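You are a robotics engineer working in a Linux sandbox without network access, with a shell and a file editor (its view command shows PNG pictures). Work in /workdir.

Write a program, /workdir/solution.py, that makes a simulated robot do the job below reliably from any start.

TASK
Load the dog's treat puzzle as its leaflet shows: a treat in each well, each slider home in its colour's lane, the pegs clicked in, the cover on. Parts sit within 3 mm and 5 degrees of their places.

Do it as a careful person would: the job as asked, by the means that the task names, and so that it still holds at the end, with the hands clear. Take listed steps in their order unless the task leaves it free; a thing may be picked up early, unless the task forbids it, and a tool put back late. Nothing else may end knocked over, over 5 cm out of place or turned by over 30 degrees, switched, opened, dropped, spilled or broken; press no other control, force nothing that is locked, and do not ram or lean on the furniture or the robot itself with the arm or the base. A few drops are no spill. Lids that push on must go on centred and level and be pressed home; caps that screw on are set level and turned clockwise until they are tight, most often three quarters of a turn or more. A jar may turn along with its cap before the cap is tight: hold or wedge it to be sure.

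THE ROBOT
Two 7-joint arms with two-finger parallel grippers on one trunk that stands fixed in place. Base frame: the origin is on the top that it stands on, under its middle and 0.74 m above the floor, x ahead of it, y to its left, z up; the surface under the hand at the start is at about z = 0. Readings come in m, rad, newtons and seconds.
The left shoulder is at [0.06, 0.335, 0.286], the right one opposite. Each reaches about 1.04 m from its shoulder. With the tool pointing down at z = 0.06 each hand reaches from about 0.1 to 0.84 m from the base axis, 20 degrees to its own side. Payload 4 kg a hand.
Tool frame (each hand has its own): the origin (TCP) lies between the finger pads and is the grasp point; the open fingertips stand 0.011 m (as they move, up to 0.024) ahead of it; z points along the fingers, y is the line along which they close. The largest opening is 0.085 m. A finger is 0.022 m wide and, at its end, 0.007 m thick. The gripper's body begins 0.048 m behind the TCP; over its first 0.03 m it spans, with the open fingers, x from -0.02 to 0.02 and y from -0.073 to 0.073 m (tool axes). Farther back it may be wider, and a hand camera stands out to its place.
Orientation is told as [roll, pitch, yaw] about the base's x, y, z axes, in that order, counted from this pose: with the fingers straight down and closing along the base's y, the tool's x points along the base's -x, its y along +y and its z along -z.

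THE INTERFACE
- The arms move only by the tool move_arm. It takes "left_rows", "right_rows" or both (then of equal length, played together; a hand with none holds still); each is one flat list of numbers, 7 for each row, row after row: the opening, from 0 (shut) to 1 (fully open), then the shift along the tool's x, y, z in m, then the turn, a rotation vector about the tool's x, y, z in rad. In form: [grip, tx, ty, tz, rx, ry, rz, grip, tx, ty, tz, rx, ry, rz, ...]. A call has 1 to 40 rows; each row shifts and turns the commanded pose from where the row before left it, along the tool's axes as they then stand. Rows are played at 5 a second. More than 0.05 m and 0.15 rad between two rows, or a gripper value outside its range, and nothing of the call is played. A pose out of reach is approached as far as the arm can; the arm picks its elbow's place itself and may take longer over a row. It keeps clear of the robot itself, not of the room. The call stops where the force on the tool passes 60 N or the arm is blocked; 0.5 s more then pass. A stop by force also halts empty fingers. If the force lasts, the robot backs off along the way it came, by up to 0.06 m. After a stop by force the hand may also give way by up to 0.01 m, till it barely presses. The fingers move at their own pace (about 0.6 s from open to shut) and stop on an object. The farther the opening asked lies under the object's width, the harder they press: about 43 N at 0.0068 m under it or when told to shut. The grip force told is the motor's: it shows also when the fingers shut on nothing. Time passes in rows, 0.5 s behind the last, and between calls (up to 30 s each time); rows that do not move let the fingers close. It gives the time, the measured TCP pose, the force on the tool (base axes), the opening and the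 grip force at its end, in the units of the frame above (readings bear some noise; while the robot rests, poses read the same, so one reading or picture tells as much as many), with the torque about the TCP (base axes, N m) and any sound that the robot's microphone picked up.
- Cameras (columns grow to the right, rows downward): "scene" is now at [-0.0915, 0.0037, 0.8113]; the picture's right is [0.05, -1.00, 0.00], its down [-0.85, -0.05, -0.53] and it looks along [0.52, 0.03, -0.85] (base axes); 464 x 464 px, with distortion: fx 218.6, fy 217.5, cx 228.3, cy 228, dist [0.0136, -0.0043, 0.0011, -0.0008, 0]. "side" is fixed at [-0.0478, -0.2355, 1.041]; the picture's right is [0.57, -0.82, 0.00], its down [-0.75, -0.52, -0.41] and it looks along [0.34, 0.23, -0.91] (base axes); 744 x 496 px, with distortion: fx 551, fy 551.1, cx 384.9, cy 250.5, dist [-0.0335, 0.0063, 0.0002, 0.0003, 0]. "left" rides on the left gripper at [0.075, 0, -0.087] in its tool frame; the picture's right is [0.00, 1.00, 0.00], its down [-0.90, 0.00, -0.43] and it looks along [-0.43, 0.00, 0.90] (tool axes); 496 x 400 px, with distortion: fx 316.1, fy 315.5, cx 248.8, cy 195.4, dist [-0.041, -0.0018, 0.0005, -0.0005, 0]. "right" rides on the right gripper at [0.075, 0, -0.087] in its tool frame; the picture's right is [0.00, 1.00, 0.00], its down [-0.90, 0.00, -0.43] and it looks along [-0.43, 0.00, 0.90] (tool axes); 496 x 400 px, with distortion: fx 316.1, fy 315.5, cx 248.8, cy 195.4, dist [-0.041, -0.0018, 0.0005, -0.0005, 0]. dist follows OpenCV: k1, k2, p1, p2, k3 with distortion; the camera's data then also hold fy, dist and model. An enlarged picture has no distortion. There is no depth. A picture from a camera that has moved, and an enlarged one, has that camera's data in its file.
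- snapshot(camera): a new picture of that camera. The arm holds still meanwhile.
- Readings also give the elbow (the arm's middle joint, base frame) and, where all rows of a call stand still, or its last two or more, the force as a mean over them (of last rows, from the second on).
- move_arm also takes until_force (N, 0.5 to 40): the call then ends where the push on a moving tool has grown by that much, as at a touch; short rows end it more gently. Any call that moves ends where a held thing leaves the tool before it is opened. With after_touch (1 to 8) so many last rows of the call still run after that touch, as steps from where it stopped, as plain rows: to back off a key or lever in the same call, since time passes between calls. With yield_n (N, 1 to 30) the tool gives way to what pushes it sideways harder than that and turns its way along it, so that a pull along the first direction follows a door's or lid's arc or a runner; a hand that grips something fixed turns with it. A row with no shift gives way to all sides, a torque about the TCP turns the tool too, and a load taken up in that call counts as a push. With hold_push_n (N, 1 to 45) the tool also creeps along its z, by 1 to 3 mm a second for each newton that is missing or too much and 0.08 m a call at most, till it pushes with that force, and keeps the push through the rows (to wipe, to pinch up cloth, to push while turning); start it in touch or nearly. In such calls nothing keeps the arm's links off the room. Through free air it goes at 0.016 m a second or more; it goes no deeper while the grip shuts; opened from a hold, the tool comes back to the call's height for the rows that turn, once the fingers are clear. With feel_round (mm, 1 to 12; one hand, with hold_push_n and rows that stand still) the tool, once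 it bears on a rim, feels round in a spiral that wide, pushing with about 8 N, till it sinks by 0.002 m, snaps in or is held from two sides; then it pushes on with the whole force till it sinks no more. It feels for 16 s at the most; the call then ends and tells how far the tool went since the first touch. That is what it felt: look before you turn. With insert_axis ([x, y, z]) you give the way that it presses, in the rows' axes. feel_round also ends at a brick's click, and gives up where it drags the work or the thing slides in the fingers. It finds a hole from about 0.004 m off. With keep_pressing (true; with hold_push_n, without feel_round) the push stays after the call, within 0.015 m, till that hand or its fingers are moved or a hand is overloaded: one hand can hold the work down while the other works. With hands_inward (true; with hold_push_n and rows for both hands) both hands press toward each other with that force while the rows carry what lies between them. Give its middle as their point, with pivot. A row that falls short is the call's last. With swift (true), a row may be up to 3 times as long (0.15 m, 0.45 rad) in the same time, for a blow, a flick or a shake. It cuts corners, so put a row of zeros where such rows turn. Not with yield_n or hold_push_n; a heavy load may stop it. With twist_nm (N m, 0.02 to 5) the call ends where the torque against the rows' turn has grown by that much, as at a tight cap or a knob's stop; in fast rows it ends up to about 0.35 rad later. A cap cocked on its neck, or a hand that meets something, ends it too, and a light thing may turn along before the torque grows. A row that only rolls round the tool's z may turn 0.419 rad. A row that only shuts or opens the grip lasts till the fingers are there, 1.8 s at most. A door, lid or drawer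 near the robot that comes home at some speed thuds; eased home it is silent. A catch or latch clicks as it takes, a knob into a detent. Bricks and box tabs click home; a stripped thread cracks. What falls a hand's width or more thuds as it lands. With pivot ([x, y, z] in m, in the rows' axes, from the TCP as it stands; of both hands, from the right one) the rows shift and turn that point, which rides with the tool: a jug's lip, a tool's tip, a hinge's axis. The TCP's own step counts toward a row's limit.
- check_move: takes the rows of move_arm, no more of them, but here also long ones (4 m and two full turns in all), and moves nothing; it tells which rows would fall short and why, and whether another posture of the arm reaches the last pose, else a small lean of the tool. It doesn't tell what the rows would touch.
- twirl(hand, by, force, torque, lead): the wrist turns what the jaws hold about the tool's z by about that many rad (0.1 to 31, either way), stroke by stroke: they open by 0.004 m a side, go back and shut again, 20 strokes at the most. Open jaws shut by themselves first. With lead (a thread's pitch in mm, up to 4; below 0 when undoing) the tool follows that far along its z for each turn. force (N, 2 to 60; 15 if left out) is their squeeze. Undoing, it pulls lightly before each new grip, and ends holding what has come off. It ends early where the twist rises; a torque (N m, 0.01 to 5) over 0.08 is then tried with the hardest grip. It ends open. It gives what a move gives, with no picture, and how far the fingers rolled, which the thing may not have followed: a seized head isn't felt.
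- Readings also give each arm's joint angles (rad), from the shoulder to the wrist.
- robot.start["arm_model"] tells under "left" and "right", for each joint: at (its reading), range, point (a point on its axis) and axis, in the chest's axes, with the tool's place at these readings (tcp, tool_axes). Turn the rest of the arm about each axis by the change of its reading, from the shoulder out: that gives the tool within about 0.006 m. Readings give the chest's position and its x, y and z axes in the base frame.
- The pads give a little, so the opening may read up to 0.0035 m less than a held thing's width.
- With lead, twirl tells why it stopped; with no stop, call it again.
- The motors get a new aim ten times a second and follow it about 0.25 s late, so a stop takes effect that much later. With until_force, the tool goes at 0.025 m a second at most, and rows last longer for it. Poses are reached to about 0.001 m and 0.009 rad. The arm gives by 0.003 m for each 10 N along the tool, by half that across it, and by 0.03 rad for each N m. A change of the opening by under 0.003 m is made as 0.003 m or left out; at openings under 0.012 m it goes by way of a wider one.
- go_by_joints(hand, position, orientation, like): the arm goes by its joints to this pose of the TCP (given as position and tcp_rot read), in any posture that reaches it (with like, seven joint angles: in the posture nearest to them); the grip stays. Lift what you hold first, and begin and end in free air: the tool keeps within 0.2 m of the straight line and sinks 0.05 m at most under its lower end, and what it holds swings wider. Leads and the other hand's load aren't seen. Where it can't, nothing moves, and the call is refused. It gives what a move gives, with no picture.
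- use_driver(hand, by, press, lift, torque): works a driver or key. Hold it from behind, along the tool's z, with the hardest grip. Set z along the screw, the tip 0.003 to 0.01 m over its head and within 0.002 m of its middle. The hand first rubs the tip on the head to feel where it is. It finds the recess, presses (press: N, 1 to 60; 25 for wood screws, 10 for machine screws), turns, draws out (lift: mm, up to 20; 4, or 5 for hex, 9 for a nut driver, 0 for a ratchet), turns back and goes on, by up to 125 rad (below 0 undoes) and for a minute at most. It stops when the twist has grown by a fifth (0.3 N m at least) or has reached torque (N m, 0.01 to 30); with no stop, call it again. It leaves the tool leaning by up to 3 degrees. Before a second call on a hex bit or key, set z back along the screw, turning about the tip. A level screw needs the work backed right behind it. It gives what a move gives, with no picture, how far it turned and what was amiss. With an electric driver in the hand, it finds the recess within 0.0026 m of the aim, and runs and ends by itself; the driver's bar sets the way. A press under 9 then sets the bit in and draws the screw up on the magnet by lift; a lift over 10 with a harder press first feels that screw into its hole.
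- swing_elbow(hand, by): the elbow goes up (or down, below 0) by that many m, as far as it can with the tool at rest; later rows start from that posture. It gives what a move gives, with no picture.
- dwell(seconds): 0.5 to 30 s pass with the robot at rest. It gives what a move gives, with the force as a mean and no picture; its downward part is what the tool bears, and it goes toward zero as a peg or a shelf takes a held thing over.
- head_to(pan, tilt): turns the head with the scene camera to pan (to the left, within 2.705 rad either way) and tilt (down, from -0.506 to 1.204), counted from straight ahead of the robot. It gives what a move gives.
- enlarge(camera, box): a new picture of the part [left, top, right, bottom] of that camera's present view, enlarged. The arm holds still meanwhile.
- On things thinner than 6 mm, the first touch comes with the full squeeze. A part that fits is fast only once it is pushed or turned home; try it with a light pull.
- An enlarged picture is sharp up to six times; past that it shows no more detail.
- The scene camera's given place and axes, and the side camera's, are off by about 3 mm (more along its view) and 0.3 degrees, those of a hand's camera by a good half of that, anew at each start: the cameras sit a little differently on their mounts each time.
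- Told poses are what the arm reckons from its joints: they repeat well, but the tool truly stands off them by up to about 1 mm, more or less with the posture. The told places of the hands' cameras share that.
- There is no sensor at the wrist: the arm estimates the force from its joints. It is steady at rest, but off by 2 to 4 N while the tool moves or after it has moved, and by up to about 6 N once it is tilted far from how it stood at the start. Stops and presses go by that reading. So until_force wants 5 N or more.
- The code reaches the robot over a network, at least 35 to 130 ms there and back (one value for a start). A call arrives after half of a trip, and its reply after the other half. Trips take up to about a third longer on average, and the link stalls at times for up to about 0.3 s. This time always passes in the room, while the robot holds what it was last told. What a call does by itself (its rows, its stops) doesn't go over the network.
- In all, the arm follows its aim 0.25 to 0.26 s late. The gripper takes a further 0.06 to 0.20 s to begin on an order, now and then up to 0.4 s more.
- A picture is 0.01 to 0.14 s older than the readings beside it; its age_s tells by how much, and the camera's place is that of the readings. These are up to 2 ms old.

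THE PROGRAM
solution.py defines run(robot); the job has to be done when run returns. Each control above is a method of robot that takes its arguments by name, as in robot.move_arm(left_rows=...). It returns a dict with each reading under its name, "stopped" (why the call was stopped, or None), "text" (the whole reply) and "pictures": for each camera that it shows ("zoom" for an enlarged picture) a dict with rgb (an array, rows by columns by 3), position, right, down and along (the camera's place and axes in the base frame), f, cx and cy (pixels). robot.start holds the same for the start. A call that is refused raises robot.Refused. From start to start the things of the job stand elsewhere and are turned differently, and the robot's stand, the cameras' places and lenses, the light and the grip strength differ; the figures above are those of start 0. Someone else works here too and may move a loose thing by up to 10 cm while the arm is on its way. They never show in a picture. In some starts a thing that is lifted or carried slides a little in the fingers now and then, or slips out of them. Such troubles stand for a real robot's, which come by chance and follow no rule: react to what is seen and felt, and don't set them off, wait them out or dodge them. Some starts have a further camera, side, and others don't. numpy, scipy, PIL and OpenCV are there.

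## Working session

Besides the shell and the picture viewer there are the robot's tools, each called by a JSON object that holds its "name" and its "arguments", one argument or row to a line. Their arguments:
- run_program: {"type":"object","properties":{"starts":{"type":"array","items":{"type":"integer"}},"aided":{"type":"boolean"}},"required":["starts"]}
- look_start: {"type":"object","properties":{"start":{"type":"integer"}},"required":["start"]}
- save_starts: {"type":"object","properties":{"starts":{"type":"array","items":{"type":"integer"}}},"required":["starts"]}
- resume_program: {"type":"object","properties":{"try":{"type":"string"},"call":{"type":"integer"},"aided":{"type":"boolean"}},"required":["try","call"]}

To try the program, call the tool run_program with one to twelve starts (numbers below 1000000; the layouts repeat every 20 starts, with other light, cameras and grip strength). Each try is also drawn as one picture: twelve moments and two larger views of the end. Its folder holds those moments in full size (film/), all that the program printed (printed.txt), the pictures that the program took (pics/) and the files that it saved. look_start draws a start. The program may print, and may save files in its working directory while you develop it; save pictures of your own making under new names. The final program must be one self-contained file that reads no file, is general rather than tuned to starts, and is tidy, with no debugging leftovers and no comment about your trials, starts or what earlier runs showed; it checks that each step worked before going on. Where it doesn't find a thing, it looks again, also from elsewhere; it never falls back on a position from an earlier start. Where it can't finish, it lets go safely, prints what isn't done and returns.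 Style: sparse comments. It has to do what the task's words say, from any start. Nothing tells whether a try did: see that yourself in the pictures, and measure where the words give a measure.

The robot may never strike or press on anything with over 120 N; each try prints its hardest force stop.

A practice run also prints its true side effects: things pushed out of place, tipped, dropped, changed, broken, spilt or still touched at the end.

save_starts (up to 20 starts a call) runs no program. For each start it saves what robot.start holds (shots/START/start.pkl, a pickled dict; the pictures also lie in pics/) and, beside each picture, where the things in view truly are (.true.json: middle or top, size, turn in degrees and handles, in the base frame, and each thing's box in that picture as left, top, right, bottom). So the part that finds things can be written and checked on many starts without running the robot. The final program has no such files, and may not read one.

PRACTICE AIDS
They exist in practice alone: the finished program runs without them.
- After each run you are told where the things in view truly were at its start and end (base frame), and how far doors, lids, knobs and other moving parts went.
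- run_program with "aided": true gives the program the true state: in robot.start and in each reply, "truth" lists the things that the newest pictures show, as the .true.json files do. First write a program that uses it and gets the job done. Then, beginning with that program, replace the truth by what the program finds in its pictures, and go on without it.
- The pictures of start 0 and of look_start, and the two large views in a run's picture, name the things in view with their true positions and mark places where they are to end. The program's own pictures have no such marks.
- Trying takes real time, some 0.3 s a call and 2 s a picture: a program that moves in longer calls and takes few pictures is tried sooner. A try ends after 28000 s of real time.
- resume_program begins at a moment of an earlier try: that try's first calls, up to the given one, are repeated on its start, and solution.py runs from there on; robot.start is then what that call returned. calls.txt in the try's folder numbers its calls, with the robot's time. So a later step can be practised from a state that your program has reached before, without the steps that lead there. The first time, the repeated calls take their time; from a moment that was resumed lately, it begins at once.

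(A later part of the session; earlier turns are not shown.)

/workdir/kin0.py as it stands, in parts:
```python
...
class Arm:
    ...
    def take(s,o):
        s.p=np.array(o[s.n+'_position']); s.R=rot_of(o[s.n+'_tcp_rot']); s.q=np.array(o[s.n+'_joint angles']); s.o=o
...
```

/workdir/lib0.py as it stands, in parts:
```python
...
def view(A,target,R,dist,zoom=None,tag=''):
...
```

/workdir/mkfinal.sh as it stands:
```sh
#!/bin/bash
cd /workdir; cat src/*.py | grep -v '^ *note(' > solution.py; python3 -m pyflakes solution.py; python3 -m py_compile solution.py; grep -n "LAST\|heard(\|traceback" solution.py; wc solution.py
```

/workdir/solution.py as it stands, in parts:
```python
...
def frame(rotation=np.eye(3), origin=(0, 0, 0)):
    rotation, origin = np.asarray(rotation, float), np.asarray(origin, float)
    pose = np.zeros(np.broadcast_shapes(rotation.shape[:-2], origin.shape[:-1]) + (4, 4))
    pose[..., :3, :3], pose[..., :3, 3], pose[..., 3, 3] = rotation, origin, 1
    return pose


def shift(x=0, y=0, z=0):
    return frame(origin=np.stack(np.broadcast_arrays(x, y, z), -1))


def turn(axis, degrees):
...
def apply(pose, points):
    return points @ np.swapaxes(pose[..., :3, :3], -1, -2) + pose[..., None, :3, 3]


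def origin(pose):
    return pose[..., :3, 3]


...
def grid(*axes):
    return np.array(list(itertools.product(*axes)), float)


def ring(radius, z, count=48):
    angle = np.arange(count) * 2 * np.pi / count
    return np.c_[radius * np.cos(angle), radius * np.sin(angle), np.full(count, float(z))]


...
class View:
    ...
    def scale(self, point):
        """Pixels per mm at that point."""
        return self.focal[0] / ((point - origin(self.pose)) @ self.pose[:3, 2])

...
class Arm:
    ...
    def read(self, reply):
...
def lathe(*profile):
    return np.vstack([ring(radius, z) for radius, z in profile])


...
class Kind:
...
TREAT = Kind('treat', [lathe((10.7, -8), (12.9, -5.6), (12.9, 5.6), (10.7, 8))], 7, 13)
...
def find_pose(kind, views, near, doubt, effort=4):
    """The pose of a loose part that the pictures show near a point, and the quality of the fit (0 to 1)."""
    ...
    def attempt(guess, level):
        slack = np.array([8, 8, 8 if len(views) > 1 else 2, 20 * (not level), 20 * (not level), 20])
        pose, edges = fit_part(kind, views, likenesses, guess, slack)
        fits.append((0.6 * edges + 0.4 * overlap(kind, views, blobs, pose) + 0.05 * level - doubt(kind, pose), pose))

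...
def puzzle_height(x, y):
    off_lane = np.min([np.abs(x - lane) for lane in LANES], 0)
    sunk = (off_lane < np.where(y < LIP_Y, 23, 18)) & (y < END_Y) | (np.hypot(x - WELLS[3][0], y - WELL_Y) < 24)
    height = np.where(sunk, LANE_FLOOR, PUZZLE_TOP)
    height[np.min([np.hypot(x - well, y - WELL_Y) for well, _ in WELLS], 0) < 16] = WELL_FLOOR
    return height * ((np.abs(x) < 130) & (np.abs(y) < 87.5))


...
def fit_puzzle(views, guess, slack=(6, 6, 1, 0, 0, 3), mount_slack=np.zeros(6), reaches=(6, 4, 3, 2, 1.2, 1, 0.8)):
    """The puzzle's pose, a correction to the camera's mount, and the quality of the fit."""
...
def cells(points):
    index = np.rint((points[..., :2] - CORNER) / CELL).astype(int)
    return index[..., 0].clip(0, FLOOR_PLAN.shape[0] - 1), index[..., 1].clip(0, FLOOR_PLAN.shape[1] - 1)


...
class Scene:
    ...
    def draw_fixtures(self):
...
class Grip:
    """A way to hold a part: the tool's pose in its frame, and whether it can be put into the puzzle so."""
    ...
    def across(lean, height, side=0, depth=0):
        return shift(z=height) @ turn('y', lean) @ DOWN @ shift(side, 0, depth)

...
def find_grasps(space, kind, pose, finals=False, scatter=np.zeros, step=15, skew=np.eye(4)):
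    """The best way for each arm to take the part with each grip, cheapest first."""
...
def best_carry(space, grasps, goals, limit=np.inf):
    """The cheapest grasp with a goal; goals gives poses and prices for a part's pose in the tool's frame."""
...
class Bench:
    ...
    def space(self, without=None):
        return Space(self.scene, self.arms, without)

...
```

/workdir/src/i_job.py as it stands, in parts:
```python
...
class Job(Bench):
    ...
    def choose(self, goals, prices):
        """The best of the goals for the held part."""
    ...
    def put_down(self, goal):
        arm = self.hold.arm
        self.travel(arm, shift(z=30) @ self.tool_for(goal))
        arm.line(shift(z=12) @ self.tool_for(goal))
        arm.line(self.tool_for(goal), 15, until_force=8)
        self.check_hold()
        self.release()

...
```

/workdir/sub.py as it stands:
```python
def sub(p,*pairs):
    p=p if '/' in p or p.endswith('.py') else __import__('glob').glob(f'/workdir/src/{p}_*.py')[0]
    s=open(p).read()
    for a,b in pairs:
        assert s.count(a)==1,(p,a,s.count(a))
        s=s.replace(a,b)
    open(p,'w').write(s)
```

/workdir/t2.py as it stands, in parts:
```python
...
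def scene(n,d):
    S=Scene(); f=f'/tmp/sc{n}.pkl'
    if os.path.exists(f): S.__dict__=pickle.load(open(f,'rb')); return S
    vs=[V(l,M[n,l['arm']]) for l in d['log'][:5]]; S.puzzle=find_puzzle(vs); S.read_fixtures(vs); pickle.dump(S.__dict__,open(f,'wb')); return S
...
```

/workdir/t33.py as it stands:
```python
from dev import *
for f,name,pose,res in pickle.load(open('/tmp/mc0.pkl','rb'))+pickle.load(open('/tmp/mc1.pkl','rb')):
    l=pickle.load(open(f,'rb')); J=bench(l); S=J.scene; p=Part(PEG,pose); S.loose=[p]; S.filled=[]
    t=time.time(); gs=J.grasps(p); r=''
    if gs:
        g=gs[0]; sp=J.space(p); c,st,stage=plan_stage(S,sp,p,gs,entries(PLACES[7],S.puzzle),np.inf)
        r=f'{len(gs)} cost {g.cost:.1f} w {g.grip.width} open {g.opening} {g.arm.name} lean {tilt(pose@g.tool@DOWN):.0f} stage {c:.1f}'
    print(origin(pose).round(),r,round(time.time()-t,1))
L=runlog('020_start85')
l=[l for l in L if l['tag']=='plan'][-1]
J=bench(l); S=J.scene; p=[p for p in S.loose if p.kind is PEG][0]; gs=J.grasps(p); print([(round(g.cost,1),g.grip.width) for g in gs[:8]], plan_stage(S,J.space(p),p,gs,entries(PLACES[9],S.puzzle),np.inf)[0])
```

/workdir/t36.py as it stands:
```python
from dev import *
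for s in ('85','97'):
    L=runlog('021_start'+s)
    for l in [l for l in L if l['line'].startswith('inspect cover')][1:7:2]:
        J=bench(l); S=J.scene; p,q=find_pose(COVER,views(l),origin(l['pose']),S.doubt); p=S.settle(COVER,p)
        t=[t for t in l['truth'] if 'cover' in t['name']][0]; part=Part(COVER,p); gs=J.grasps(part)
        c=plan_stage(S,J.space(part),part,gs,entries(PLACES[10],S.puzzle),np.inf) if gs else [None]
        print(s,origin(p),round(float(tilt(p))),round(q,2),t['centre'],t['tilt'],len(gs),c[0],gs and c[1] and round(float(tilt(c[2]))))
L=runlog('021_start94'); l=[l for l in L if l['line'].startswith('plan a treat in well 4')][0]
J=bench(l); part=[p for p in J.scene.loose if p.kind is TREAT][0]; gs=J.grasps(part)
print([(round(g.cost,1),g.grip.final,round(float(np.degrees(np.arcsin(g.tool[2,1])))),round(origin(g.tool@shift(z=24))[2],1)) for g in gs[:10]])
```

{"name": "run_program", "arguments": {
  "starts": [85,97,86],
  "aided": true
}}

```text
start 85: the program ran to its end; ended at 584 s after 267 calls; force stops 0; side effects: none; picture: runs/022_start85/film.png
truly, at the start (base frame, m): treat puzzle middle [0.309, -0.004, 0.019], turned 15.0 degrees; round dog treat middle [0.456, 0.382, 0.018], turned -145.0 degrees; round dog treat middle [0.32, 0.255, 0.018], turned 112.0 degrees; round dog treat middle [0.456, 0.267, 0.018], turned -17.0 degrees; round dog treat middle [0.341, 0.359, 0.018], turned 66.0 degrees; red slider middle [0.311, -0.231, 0.025], turned 158.0 degrees; yellow slider middle [0.208, -0.344, 0.022], turned -32.0 degrees; blue slider middle [0.364, -0.398, 0.022], turned 104.0 degrees; round cover middle [0.208, -0.268, 0.03], turned -74.0 degrees; locking peg middle [0.288, 0.389, 0.021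], turned 178.0 degrees; locking peg middle [0.454, 0.317, 0.021], turned -16.0 degrees; locking peg middle [0.281, 0.311, 0.021], turned 179.0 degrees; treat puzzle leaflet middle [0.595, 0.216, 0.133], turned -89.0 degrees; oil lamp leaflet middle [0.619, -0.25, 0.133], turned -90.0 degrees; treat board middle [0.357, 0.275, 0.012], turned -91.0 degrees; slider board middle [0.345, -0.275, 0.005], turned -90.0 degrees
truly, at the end (base frame, m): treat puzzle middle [0.309, -0.004, 0.019], turned 15.0 degrees; round dog treat middle [0.456, 0.382, 0.018], turned -145.0 degrees; round dog treat middle [0.32, 0.255, 0.018], turned 112.0 degrees; round dog treat middle [0.456, 0.267, 0.018], turned -17.0 degrees; round dog treat middle [0.341, 0.359, 0.018], turned 66.0 degrees; red slider middle [0.311, -0.231, 0.025], turned 158.0 degrees; yellow slider middle [0.208, -0.344, 0.022], turned -32.0 degrees; blue slider middle [0.364, -0.398, 0.022], turned 104.0 degrees; round cover middle [0.39, 0.063, 0.051], turned 34.0 degrees; locking peg middle [0.288, 0.389, 0.021], turned 178.0 degrees; locking peg middle [0.454, 0.317, 0.021], turned -16.0 degrees; locking peg middle [0.281, 0.311, 0.021], turned 179.0 degrees; slider board middle [0.345, -0.275, 0.005], turned -90.0 degrees; treat board middle [0.357, 0.275, 0.012], turned -91.0 degrees; oil lamp leaflet middle [0.619, -0.25, 0.133], turned -90.0 degrees
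Not done: a treat in well 1, a treat in well 2, a treat in well 3, a treat in well 4, the red slider home, the yellow slider home, the blue slider home, the peg behind the red slider, the peg behind the yellow slider, the peg behind the blue slider

start 97: the program ran to its end; ended at 609 s after 275 calls; force stops 0; side effects: none; picture: runs/022_start97/film.png
truly, at the start (base frame, m): treat puzzle middle [0.28, -0.001, 0.019], turned -31.0 degrees; round dog treat middle [0.187, 0.331, 0.018], turned -98.0 degrees; round dog treat middle [0.262, 0.388, 0.018], turned 29.0 degrees; round dog treat middle [0.426, 0.399, 0.011], turned -59.0 degrees; round dog treat middle [0.396, 0.319, 0.018], turned 160.0 degrees; red slider middle [0.27, -0.379, 0.025], turned -17.0 degrees; yellow slider middle [0.428, -0.366, 0.022], turned -150.0 degrees; blue slider middle [0.162, -0.339, 0.022], turned 36.0 degrees; round cover middle [0.43, -0.25, 0.031], turned 153.0 degrees; locking peg middle [0.194, 0.387, 0.021], turned -155.0 degrees; locking peg middle [0.213, 0.245, 0.021], turned 175.0 degrees; locking peg middle [0.318, 0.317, 0.021], turned -101.0 degrees; treat puzzle leaflet middle [0.561, 0.25, 0.133], turned -89.0 degrees; treat board middle [0.288, 0.319, 0.012], turned -93.0 degrees; oil lamp leaflet middle [0.569, -0.25, 0.133], turned -90.0 degrees; slider board middle [0.295, -0.275, 0.005], turned -90.0 degrees
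truly, at the end (base frame, m): treat puzzle middle [0.28, -0.001, 0.019], turned -31.0 degrees; round dog treat middle [0.187, 0.331, 0.018], turned -98.0 degrees; round dog treat middle [0.262, 0.388, 0.018], turned 29.0 degrees; round dog treat middle [0.426, 0.399, 0.011], turned -59.0 degrees; round dog treat middle [0.396, 0.319, 0.018], turned 160.0 degrees; red slider middle [0.27, -0.379, 0.025], turned -17.0 degrees; yellow slider middle [0.428, -0.366, 0.022], turned -150.0 degrees; blue slider middle [0.162, -0.339, 0.022], turned 36.0 degrees; round cover middle [0.384, -0.014, 0.051], turned 71.0 degrees; locking peg middle [0.194, 0.387, 0.021], turned -155.0 degrees; locking peg middle [0.213, 0.245, 0.021], turned 175.0 degrees; locking peg middle [0.318, 0.317, 0.021], turned -101.0 degrees; treat board middle [0.288, 0.319, 0.012], turned -93.0 degrees; slider board middle [0.295, -0.275, 0.005], turned -90.0 degrees; oil lamp leaflet middle [0.569, -0.25, 0.133], turned -90.0 degrees; treat puzzle leaflet middle [0.561, 0.25, 0.133], turned -89.0 degrees
Not done: a treat in well 1, a treat in well 2, a treat in well 3, a treat in well 4, the red slider home, the yellow slider home, the blue slider home, the peg behind the red slider, the peg behind the yellow slider, the peg behind the blue slider

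start 86: the program ran to its end; ended at 529 s after 239 calls; force stops 0; side effects: none; picture: runs/022_start86/film.png
truly, at the start (base frame, m): treat puzzle middle [0.312, -0.032, 0.019], turned 177.0 degrees; round dog treat middle [0.435, 0.217, 0.018], turned -1.0 degrees; round dog treat middle [0.27, 0.278, 0.018], turned -153.0 degrees; round dog treat middle [0.32, 0.338, 0.012], turned -168.0 degrees; round dog treat middle [0.334, 0.217, 0.018], turned -37.0 degrees; red slider middle [0.229, -0.32, 0.025], turned -118.0 degrees; yellow slider middle [0.381, -0.311, 0.025], turned 41.0 degrees; blue slider middle [0.227, -0.232, 0.025], turned 1.0 degrees; round cover middle [0.311, -0.444, 0.031], turned -142.0 degrees; locking peg middle [0.419, 0.3, 0.021], turned 27.0 degrees; locking peg middle [0.349, 0.074, 0.011], turned -70.0 degrees; locking peg middle [0.499, 0.248, 0.011], turned 170.0 degrees; treat board middle [0.334, 0.216, 0.012], turned -92.0 degrees; treat puzzle leaflet middle [0.609, 0.173, 0.133], turned -90.0 degrees; oil lamp leaflet middle [0.619, -0.3, 0.133], turned -90.0 degrees; slider board middle [0.267, -0.311, 0.005], turned -99.0 degrees
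truly, at the end (base frame, m): treat puzzle middle [0.312, -0.032, 0.019], turned 177.0 degrees; round dog treat middle [0.435, 0.217, 0.018], turned -1.0 degrees; round dog treat middle [0.27, 0.278, 0.018], turned -153.0 degrees; round dog treat middle [0.32, 0.338, 0.012], turned -168.0 degrees; round dog treat middle [0.334, 0.217, 0.018], turned -37.0 degrees; red slider middle [0.229, -0.32, 0.025], turned -118.0 degrees; yellow slider middle [0.381, -0.311, 0.025], turned 41.0 degrees; blue slider middle [0.227, -0.232, 0.025], turned 1.0 degrees; round cover middle [0.214, -0.071, 0.051], turned 157.0 degrees; locking peg middle [0.419, 0.3, 0.021], turned 27.0 degrees; locking peg middle [0.349, 0.074, 0.011], turned -70.0 degrees; locking peg middle [0.499, 0.248, 0.011], turned 170.0 degrees; slider board middle [0.267, -0.311, 0.005], turned -99.0 degrees; treat board middle [0.334, 0.216, 0.012], turned -92.0 degrees; oil lamp leaflet middle [0.619, -0.3, 0.133], turned -90.0 degrees
Not done: a treat in well 1, a treat in well 2, a treat in well 3, a treat in well 4, the red slider home, the yellow slider home, the blue slider home, the peg behind the red slider, the peg behind the yellow slider, the peg behind the blue slider
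```

```bash
cd /workdir && for s in 85 97 86; do echo == $s; grep -E "SAB|inspect cover|SETBACK|inplace the cover" runs/022_start$s/notes.txt | cut -c1-100; done; ./mkfinal.sh 2>&1 | grep -v pyflakes; cat > lint.py <<'E'
import ast,collections,re
src=open('solution.py').read(); tree=ast.parse(src)
for f in ast.walk(tree):
    if isinstance(f,ast.FunctionDef):
        st={n.id for n in ast.walk(f) if isinstance(n,ast.Name) and isinstance(n.ctx,ast.Store)}|{a.arg for a in f.args.args}
        ld={n.id for n in ast.walk(f) if isinstance(n,ast.Name) and isinstance(n.ctx,ast.Load)}
        u=st-ld-{'_','self'}
        if u: print('unused in',f.name,u)
words=collections.Counter(re.findall(r'[A-Za-z_]\w*',src))
for n in ast.walk(tree):
    names=[n.name] if isinstance(n,(ast.FunctionDef,ast.ClassDef)) else [n.id] if isinstance(n,ast.Name) and isinstance(n.ctx,ast.Store) else [n.attr] if isinstance(n,ast.Attribute) and isinstance(n.ctx,ast.Store) else [a.asname or a.name.split('.')[0] for a in n.names] if isinstance(n,(ast.Import,ast.ImportFrom)) else []
    for w in names:
        if words[w]<2 and w!='run': print('only once',w)
L=src.split('\n'); print('longest',max(map(len,L)),[(k+1,len(l)) for k,l in enumerate(L) if len(l)>130])
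E
python3 lint.py
```

```text
== 85
51 129 inspect cover [ 207.79 -268.36   31.45] 17.85 0.86
116 278 SAB done cover
149 354 inspect cover [ 188.41 -240.41   19.82] 126.32 0.84
223 524 inspect cover [ 407.18 -217.54   35.38] 0.00 1.00
249 558 inplace the cover on [-0.27 -0.11  0.31] 0.66 1.17
264 578 inplace the cover on [-0.27 -0.17  0.16] 0.70 1.16
== 97
51 132 inspect cover [ 428.34 -249.75   31.74] 20.07 0.85
124 313 SAB done cover
157 381 inspect cover [ 350.58 -194.19   29.41] 126.64 0.89
231 550 inspect cover [ 380.89 -205.32   35.41] 0.00 1.02
259 586 inplace the cover on [-0.11 -0.22  0.04] 0.43 1.18
274 603 inplace the cover on [ 0.1  -1.34  0.09] 0.34 1.09
== 86
51 130 inspect cover [ 310.35 -444.74   31.36] 20.88 0.93
112 285 SAB fail cover Retry('the cover is not where it was')
144 354 inspect cover [ 247.94 -463.48   25.03] 0.00 0.99
223 500 inplace the cover on [-0.06 -0.17  0.2 ] 0.49 1.12
238 519 inplace the cover on [0.27 0.4  0.44] 0.12 1.18
 1659 10201 84098 solution.py
longest 139 [(284, 135), (520, 132), (801, 133), (897, 136), (1046, 132), (1049, 134), (1058, 132), (1097, 138), (1162, 137), (1287, 135), (1446, 138), (1451, 139), (1452, 131)]
```

```bash
cd /workdir && for n in 284 520 801 897 1046 1049 1058 1097 1162 1287 1446 1451 1452; do sed -n "${n}p" solution.py; done; grep -n "#" solution.py | cut -c1-150
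```

```text
COVER = Kind('cover', [lathe((22.4, -24.5), (23.4, -23.3), (23.4, -3), (21.3, 3.5), (12, 7.5)), lathe((8, 7.5), (8, 22.5), (6, 24.5))],
        attempt(frame(guess[:3, :3], origin(guess if random.random() < 0.5 else best) + random.normal(0, 3, 3) * [1, 1, 0]), k == 0)
        return np.maximum(self.fixtures[cells(points)], puzzle_height(*np.moveaxis(apply(inv(self.puzzle), points)[..., :2], -1, 0)))
                    found.append(find_pose(kind, sorted(showing, key=lambda view: -view.scale(point))[:3], point, self.doubt, effort=0))
        found = [Grip(across(lean, 4), 22, abs(abs(lean) - 42) / 10 + 2 * (lean > 0), True) for lean in (-36, -42, -48, 36, 42, 48)]
                  for sign, lean, height, sink in grid((1, -1), (42, 54, 66, 78, 90, 102, 114, 126, 138), (0, 8, 16), (8.5, 5.5, 2.5))
                      abs(lean) <= 24 and not side, (0, 8, -8, 15, -15)[:1 if abs(lean) > 24 or sink > 1 else 3 if sink > 0 else 5])
                found[arm, index[k]] = Grasp(total[k], arm, grips[index[k]], tools[k], widths[k] + rooms[table[:, k].argmin()], joints[k])
        onward = np.array([best_carry(space, find_grasps(space, kind, shift(*spot) @ rest, True), lambda _: entry)[0] for rest in rests])
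        pose, _, quality = max((fit_puzzle([view], self.scene.puzzle @ shift(*step), (4, 4, 0.3, 0, 0, 2), reaches=(4, 3, 2, 1.2, 0.8))
        self.put_down(self.choose((frame(origin=spots) @ poses).reshape(-1, 4, 4), (np.arange(len(spots))[:, None] / 5 + prices).ravel()))
        for twist, aside in sorted(grid((0, 10, -10, 20, -20), (0, 2.5, -2.5)).tolist(), key=lambda skew: abs(skew[0]) + 5 * abs(skew[1])):
            grasps = find_grasps(space, part.kind, part.pose, scatter=self.scatter, step=5, skew=shift(y=aside) @ turn('z', twist))
19:# ---------------------------------------------------------------- frames
70:# ---------------------------------------------------------------- pictures
148:# ---------------------------------------------------------------- arms
261:# ---------------------------------------------------------------- parts and how they are seen
525:# ---------------------------------------------------------------- the puzzle, in its own frame
688:# ---------------------------------------------------------------- the table top
903:# ---------------------------------------------------------------- keeping clear
1016:# ---------------------------------------------------------------- choosing grasps
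1066:    # The rest are for a part that has fallen over.
1169:# ---------------------------------------------------------------- moving and looking
1375:# ---------------------------------------------------------------- the job
1551:        # Under load the hand strays away from its shoulder, so it presses a little towards it.
```

```bash
cd /workdir && export OMP_NUM_THREADS=1 && cat > /tmp/e.py <<'E'
from sub import sub
sub('d',("""(21.3, 3.5), (12, 7.5)), lathe((8, 7.5), (8, 22.5), (6, 24.5))],
             16, 8, (0, 90, 125))""","""(21.3, 3.5), (12, 7.5)),
                       lathe((8, 7.5), (8, 22.5), (6, 24.5))], 16, 8, (0, 90, 125))"""),
("""        attempt(frame(guess[:3, :3], origin(guess if random.random() < 0.5 else best) + random.normal(0, 3, 3) * [1, 1, 0]), k == 0)
""","""        point = origin(guess if random.random() < 0.5 else best) + random.normal(0, 3, 3) * [1, 1, 0]
        attempt(frame(guess[:3, :3], point), k == 0)
"""))
sub('f',("""        return np.maximum(self.fixtures[cells(points)], puzzle_height(*np.moveaxis(apply(inv(self.puzzle), points)[..., :2], -1, 0)))
""","""        x, y, _ = np.moveaxis(apply(inv(self.puzzle), points), -1, 0)
        return np.maximum(self.fixtures[cells(points)], puzzle_height(x, y))
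"""),
("""                try:
                    found.append(find_pose(kind, sorted(showing, key=lambda view: -view.scale(point))[:3], point, self.doubt, effort=0))
""","""                showing.sort(key=lambda view: -view.scale(point))
                try:
                    found.append(find_pose(kind, showing[:3], point, self.doubt, effort=0))
"""),
("""    def draw_fixtures(self):
""","""    def draw_fixtures(self):
        \"\"\"Until the table has been seen, all of it counts as taken up.\"\"\"
"""))
sub('g',("""abs(abs(lean) - 42) / 10 + 2 * (lean > 0), True) for lean in (-36, -42, -48, 36, 42, 48)]""",
"""abs(abs(lean) - 42) / 10 + 2 * (lean > 0), True)
                 for lean in (-36, -42, -48, 36, 42, 48)]"""),
("grid((1, -1), (42, 54, 66, 78, 90, 102, 114, 126, 138), (0, 8, 16)","grid((1, -1), range(42, 139, 12), (0, 8, 16)"),
("""    if kind is TREAT:
        found = [Grip(across(lean, max(sink""","""    if kind is TREAT:
        slants = {-2.5: (0, 8, -8, 15, -15), 0.5: (0, 8, -8), 2.7: (0,)}
        found = [Grip(across(lean, max(sink"""),
("""(0, 8, -8, 15, -15)[:1 if abs(lean) > 24 or sink > 1 else 3 if sink > 0 else 5])""","""slants[sink] if abs(lean) <= 24 else (0,))"""),
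("grid(range(-48, 49, 12), (-2.5, 0.5, 2.7), (0, 4, -4))]","grid(range(-48, 49, 12), slants, (0, 4, -4))]"),
("""    found = {}
    for arm in space.parks:""","""    openings, found = widths + np.take(rooms, table.argmin(0)), {}
    for arm in space.parks:"""),
("widths[k] + rooms[table[:, k].argmin()], joints[k])","openings[k], joints[k])"),
("""        onward = np.array([best_carry(space, find_grasps(space, kind, shift(*spot) @ rest, True), lambda _: entry)[0] for rest in rests])
""","""        onward = np.array([best_carry(space, find_grasps(space, kind, shift(*spot) @ rest, True), lambda _: entry)[0]
                           for rest in rests])
"""))
sub('h',("""        pose, _, quality = max((fit_puzzle([view], self.scene.puzzle @ shift(*step), (4, 4, 0.3, 0, 0, 2), reaches=(4, 3, 2, 1.2, 0.8))
                                for step in np.r_[np.zeros((1, 3)), ring(3, 0, 4)]), key=lambda fit: fit[2])
""","""        fits = [fit_puzzle([view], self.scene.puzzle @ shift(*step), (4, 4, 0.3, 0, 0, 2), reaches=(4, 3, 2, 1.2, 0.8))
                for step in np.r_[np.zeros((1, 3)), ring(3, 0, 4)]]
        pose, _, quality = max(fits, key=lambda fit: fit[2])
"""))
sub('i',("""        self.put_down(self.choose((frame(origin=spots) @ poses).reshape(-1, 4, 4), (np.arange(len(spots))[:, None] / 5 + prices).ravel()))
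""","""        prices = np.arange(len(spots))[:, None] / 5 + prices
        self.put_down(self.choose((frame(origin=spots) @ poses).reshape(-1, 4, 4), prices.ravel()))
"""),
("""        for twist, aside in sorted(grid((0, 10, -10, 20, -20), (0, 2.5, -2.5)).tolist(), key=lambda skew: abs(skew[0]) + 5 * abs(skew[1])):
            grasps = find_grasps(space, part.kind, part.pose, scatter=self.scatter, step=5, skew=shift(y=aside) @ turn('z', twist))
""","""        for twist, aside in SKEWS:
            skew = shift(y=aside) @ turn('z', twist)
            grasps = find_grasps(space, part.kind, part.pose, scatter=self.scatter, step=5, skew=skew)
"""),
("""

class Job(Bench):""","""SKEWS = sorted(itertools.product((0, 10, -10, 20, -20), (0, 2.5, -2.5)), key=lambda skew: abs(skew[0]) + 5 * abs(skew[1]))


class Job(Bench):"""))
E
PYTHONPATH=. python3 /tmp/e.py; sed -n 1,12p src/i_job.py; ./mkfinal.sh 2>&1 | grep -v pyflakes; python3 lint.py; python3 t36.py | tail -4 | cut -c1-200; python3 t33.py | tail -3 | cut -c1-200; rm -rf src_ctx6; cp -r src src_ctx6
```

```text
# ---------------------------------------------------------------- the job

SETBACKS_IN_A_ROW = 8
AIMS = [(0, 0), (0, 0), (1, 0), (-1, 0), (2, 0), (-2, 0), (0, 1), (0, -1), (1, 1), (-1, -1), (1, -1), (-1, 1), (3, 0), (-3, 0)]
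SKEWS = sorted(itertools.product((0, 10, -10, 20, -20), (0, 2.5, -2.5)), key=lambda skew: abs(skew[0]) + 5 * abs(skew[1]))


class Job(Bench):
    def pick(self, part, grasp):
        kind, (_, arm, grip, tool, opening, joints) = part.kind, grasp
 1670 10228 84378 solution.py
longest 130 []
97 [ 386.63 -194.03   29.46] 125 0.84 [0.388, -0.195, 0.03] 126 28 17.50435861538909 24
97 [ 386.84 -194.09   29.46] 125 0.86 [0.388, -0.195, 0.03] 126 28 17.43121249788585 24
97 [ 395.2  -192.92   29.46] 125 0.84 [0.397, -0.194, 0.03] 126 24 16.60218054778913 24
[(np.float64(7.4), False, 0, np.float64(-0.5)), (np.float64(7.4), False, 0, np.float64(-0.5)), (np.float64(7.5), False, 0, np.float64(-0.5)), (np.float64(8.4), False, 8, np.float64(-1.8)), (np.float64
[494. 170.  11.] 6 cost 7.5 w 48 open 66 left lean 25 stage 8.6 0.7
[184. 425.  11.] 2 cost 7.5 w 48 open 66 left lean 30 stage 10.9 0.7
[(np.float64(7.2), 48), (np.float64(7.2), 48), (np.float64(8.0), 10), (np.float64(8.9), 48), (np.float64(9.0), 48), (np.float64(9.3), 10), (np.float64(9.3), 10), (np.float64(9.3), 10)] 8.6424291926859
```

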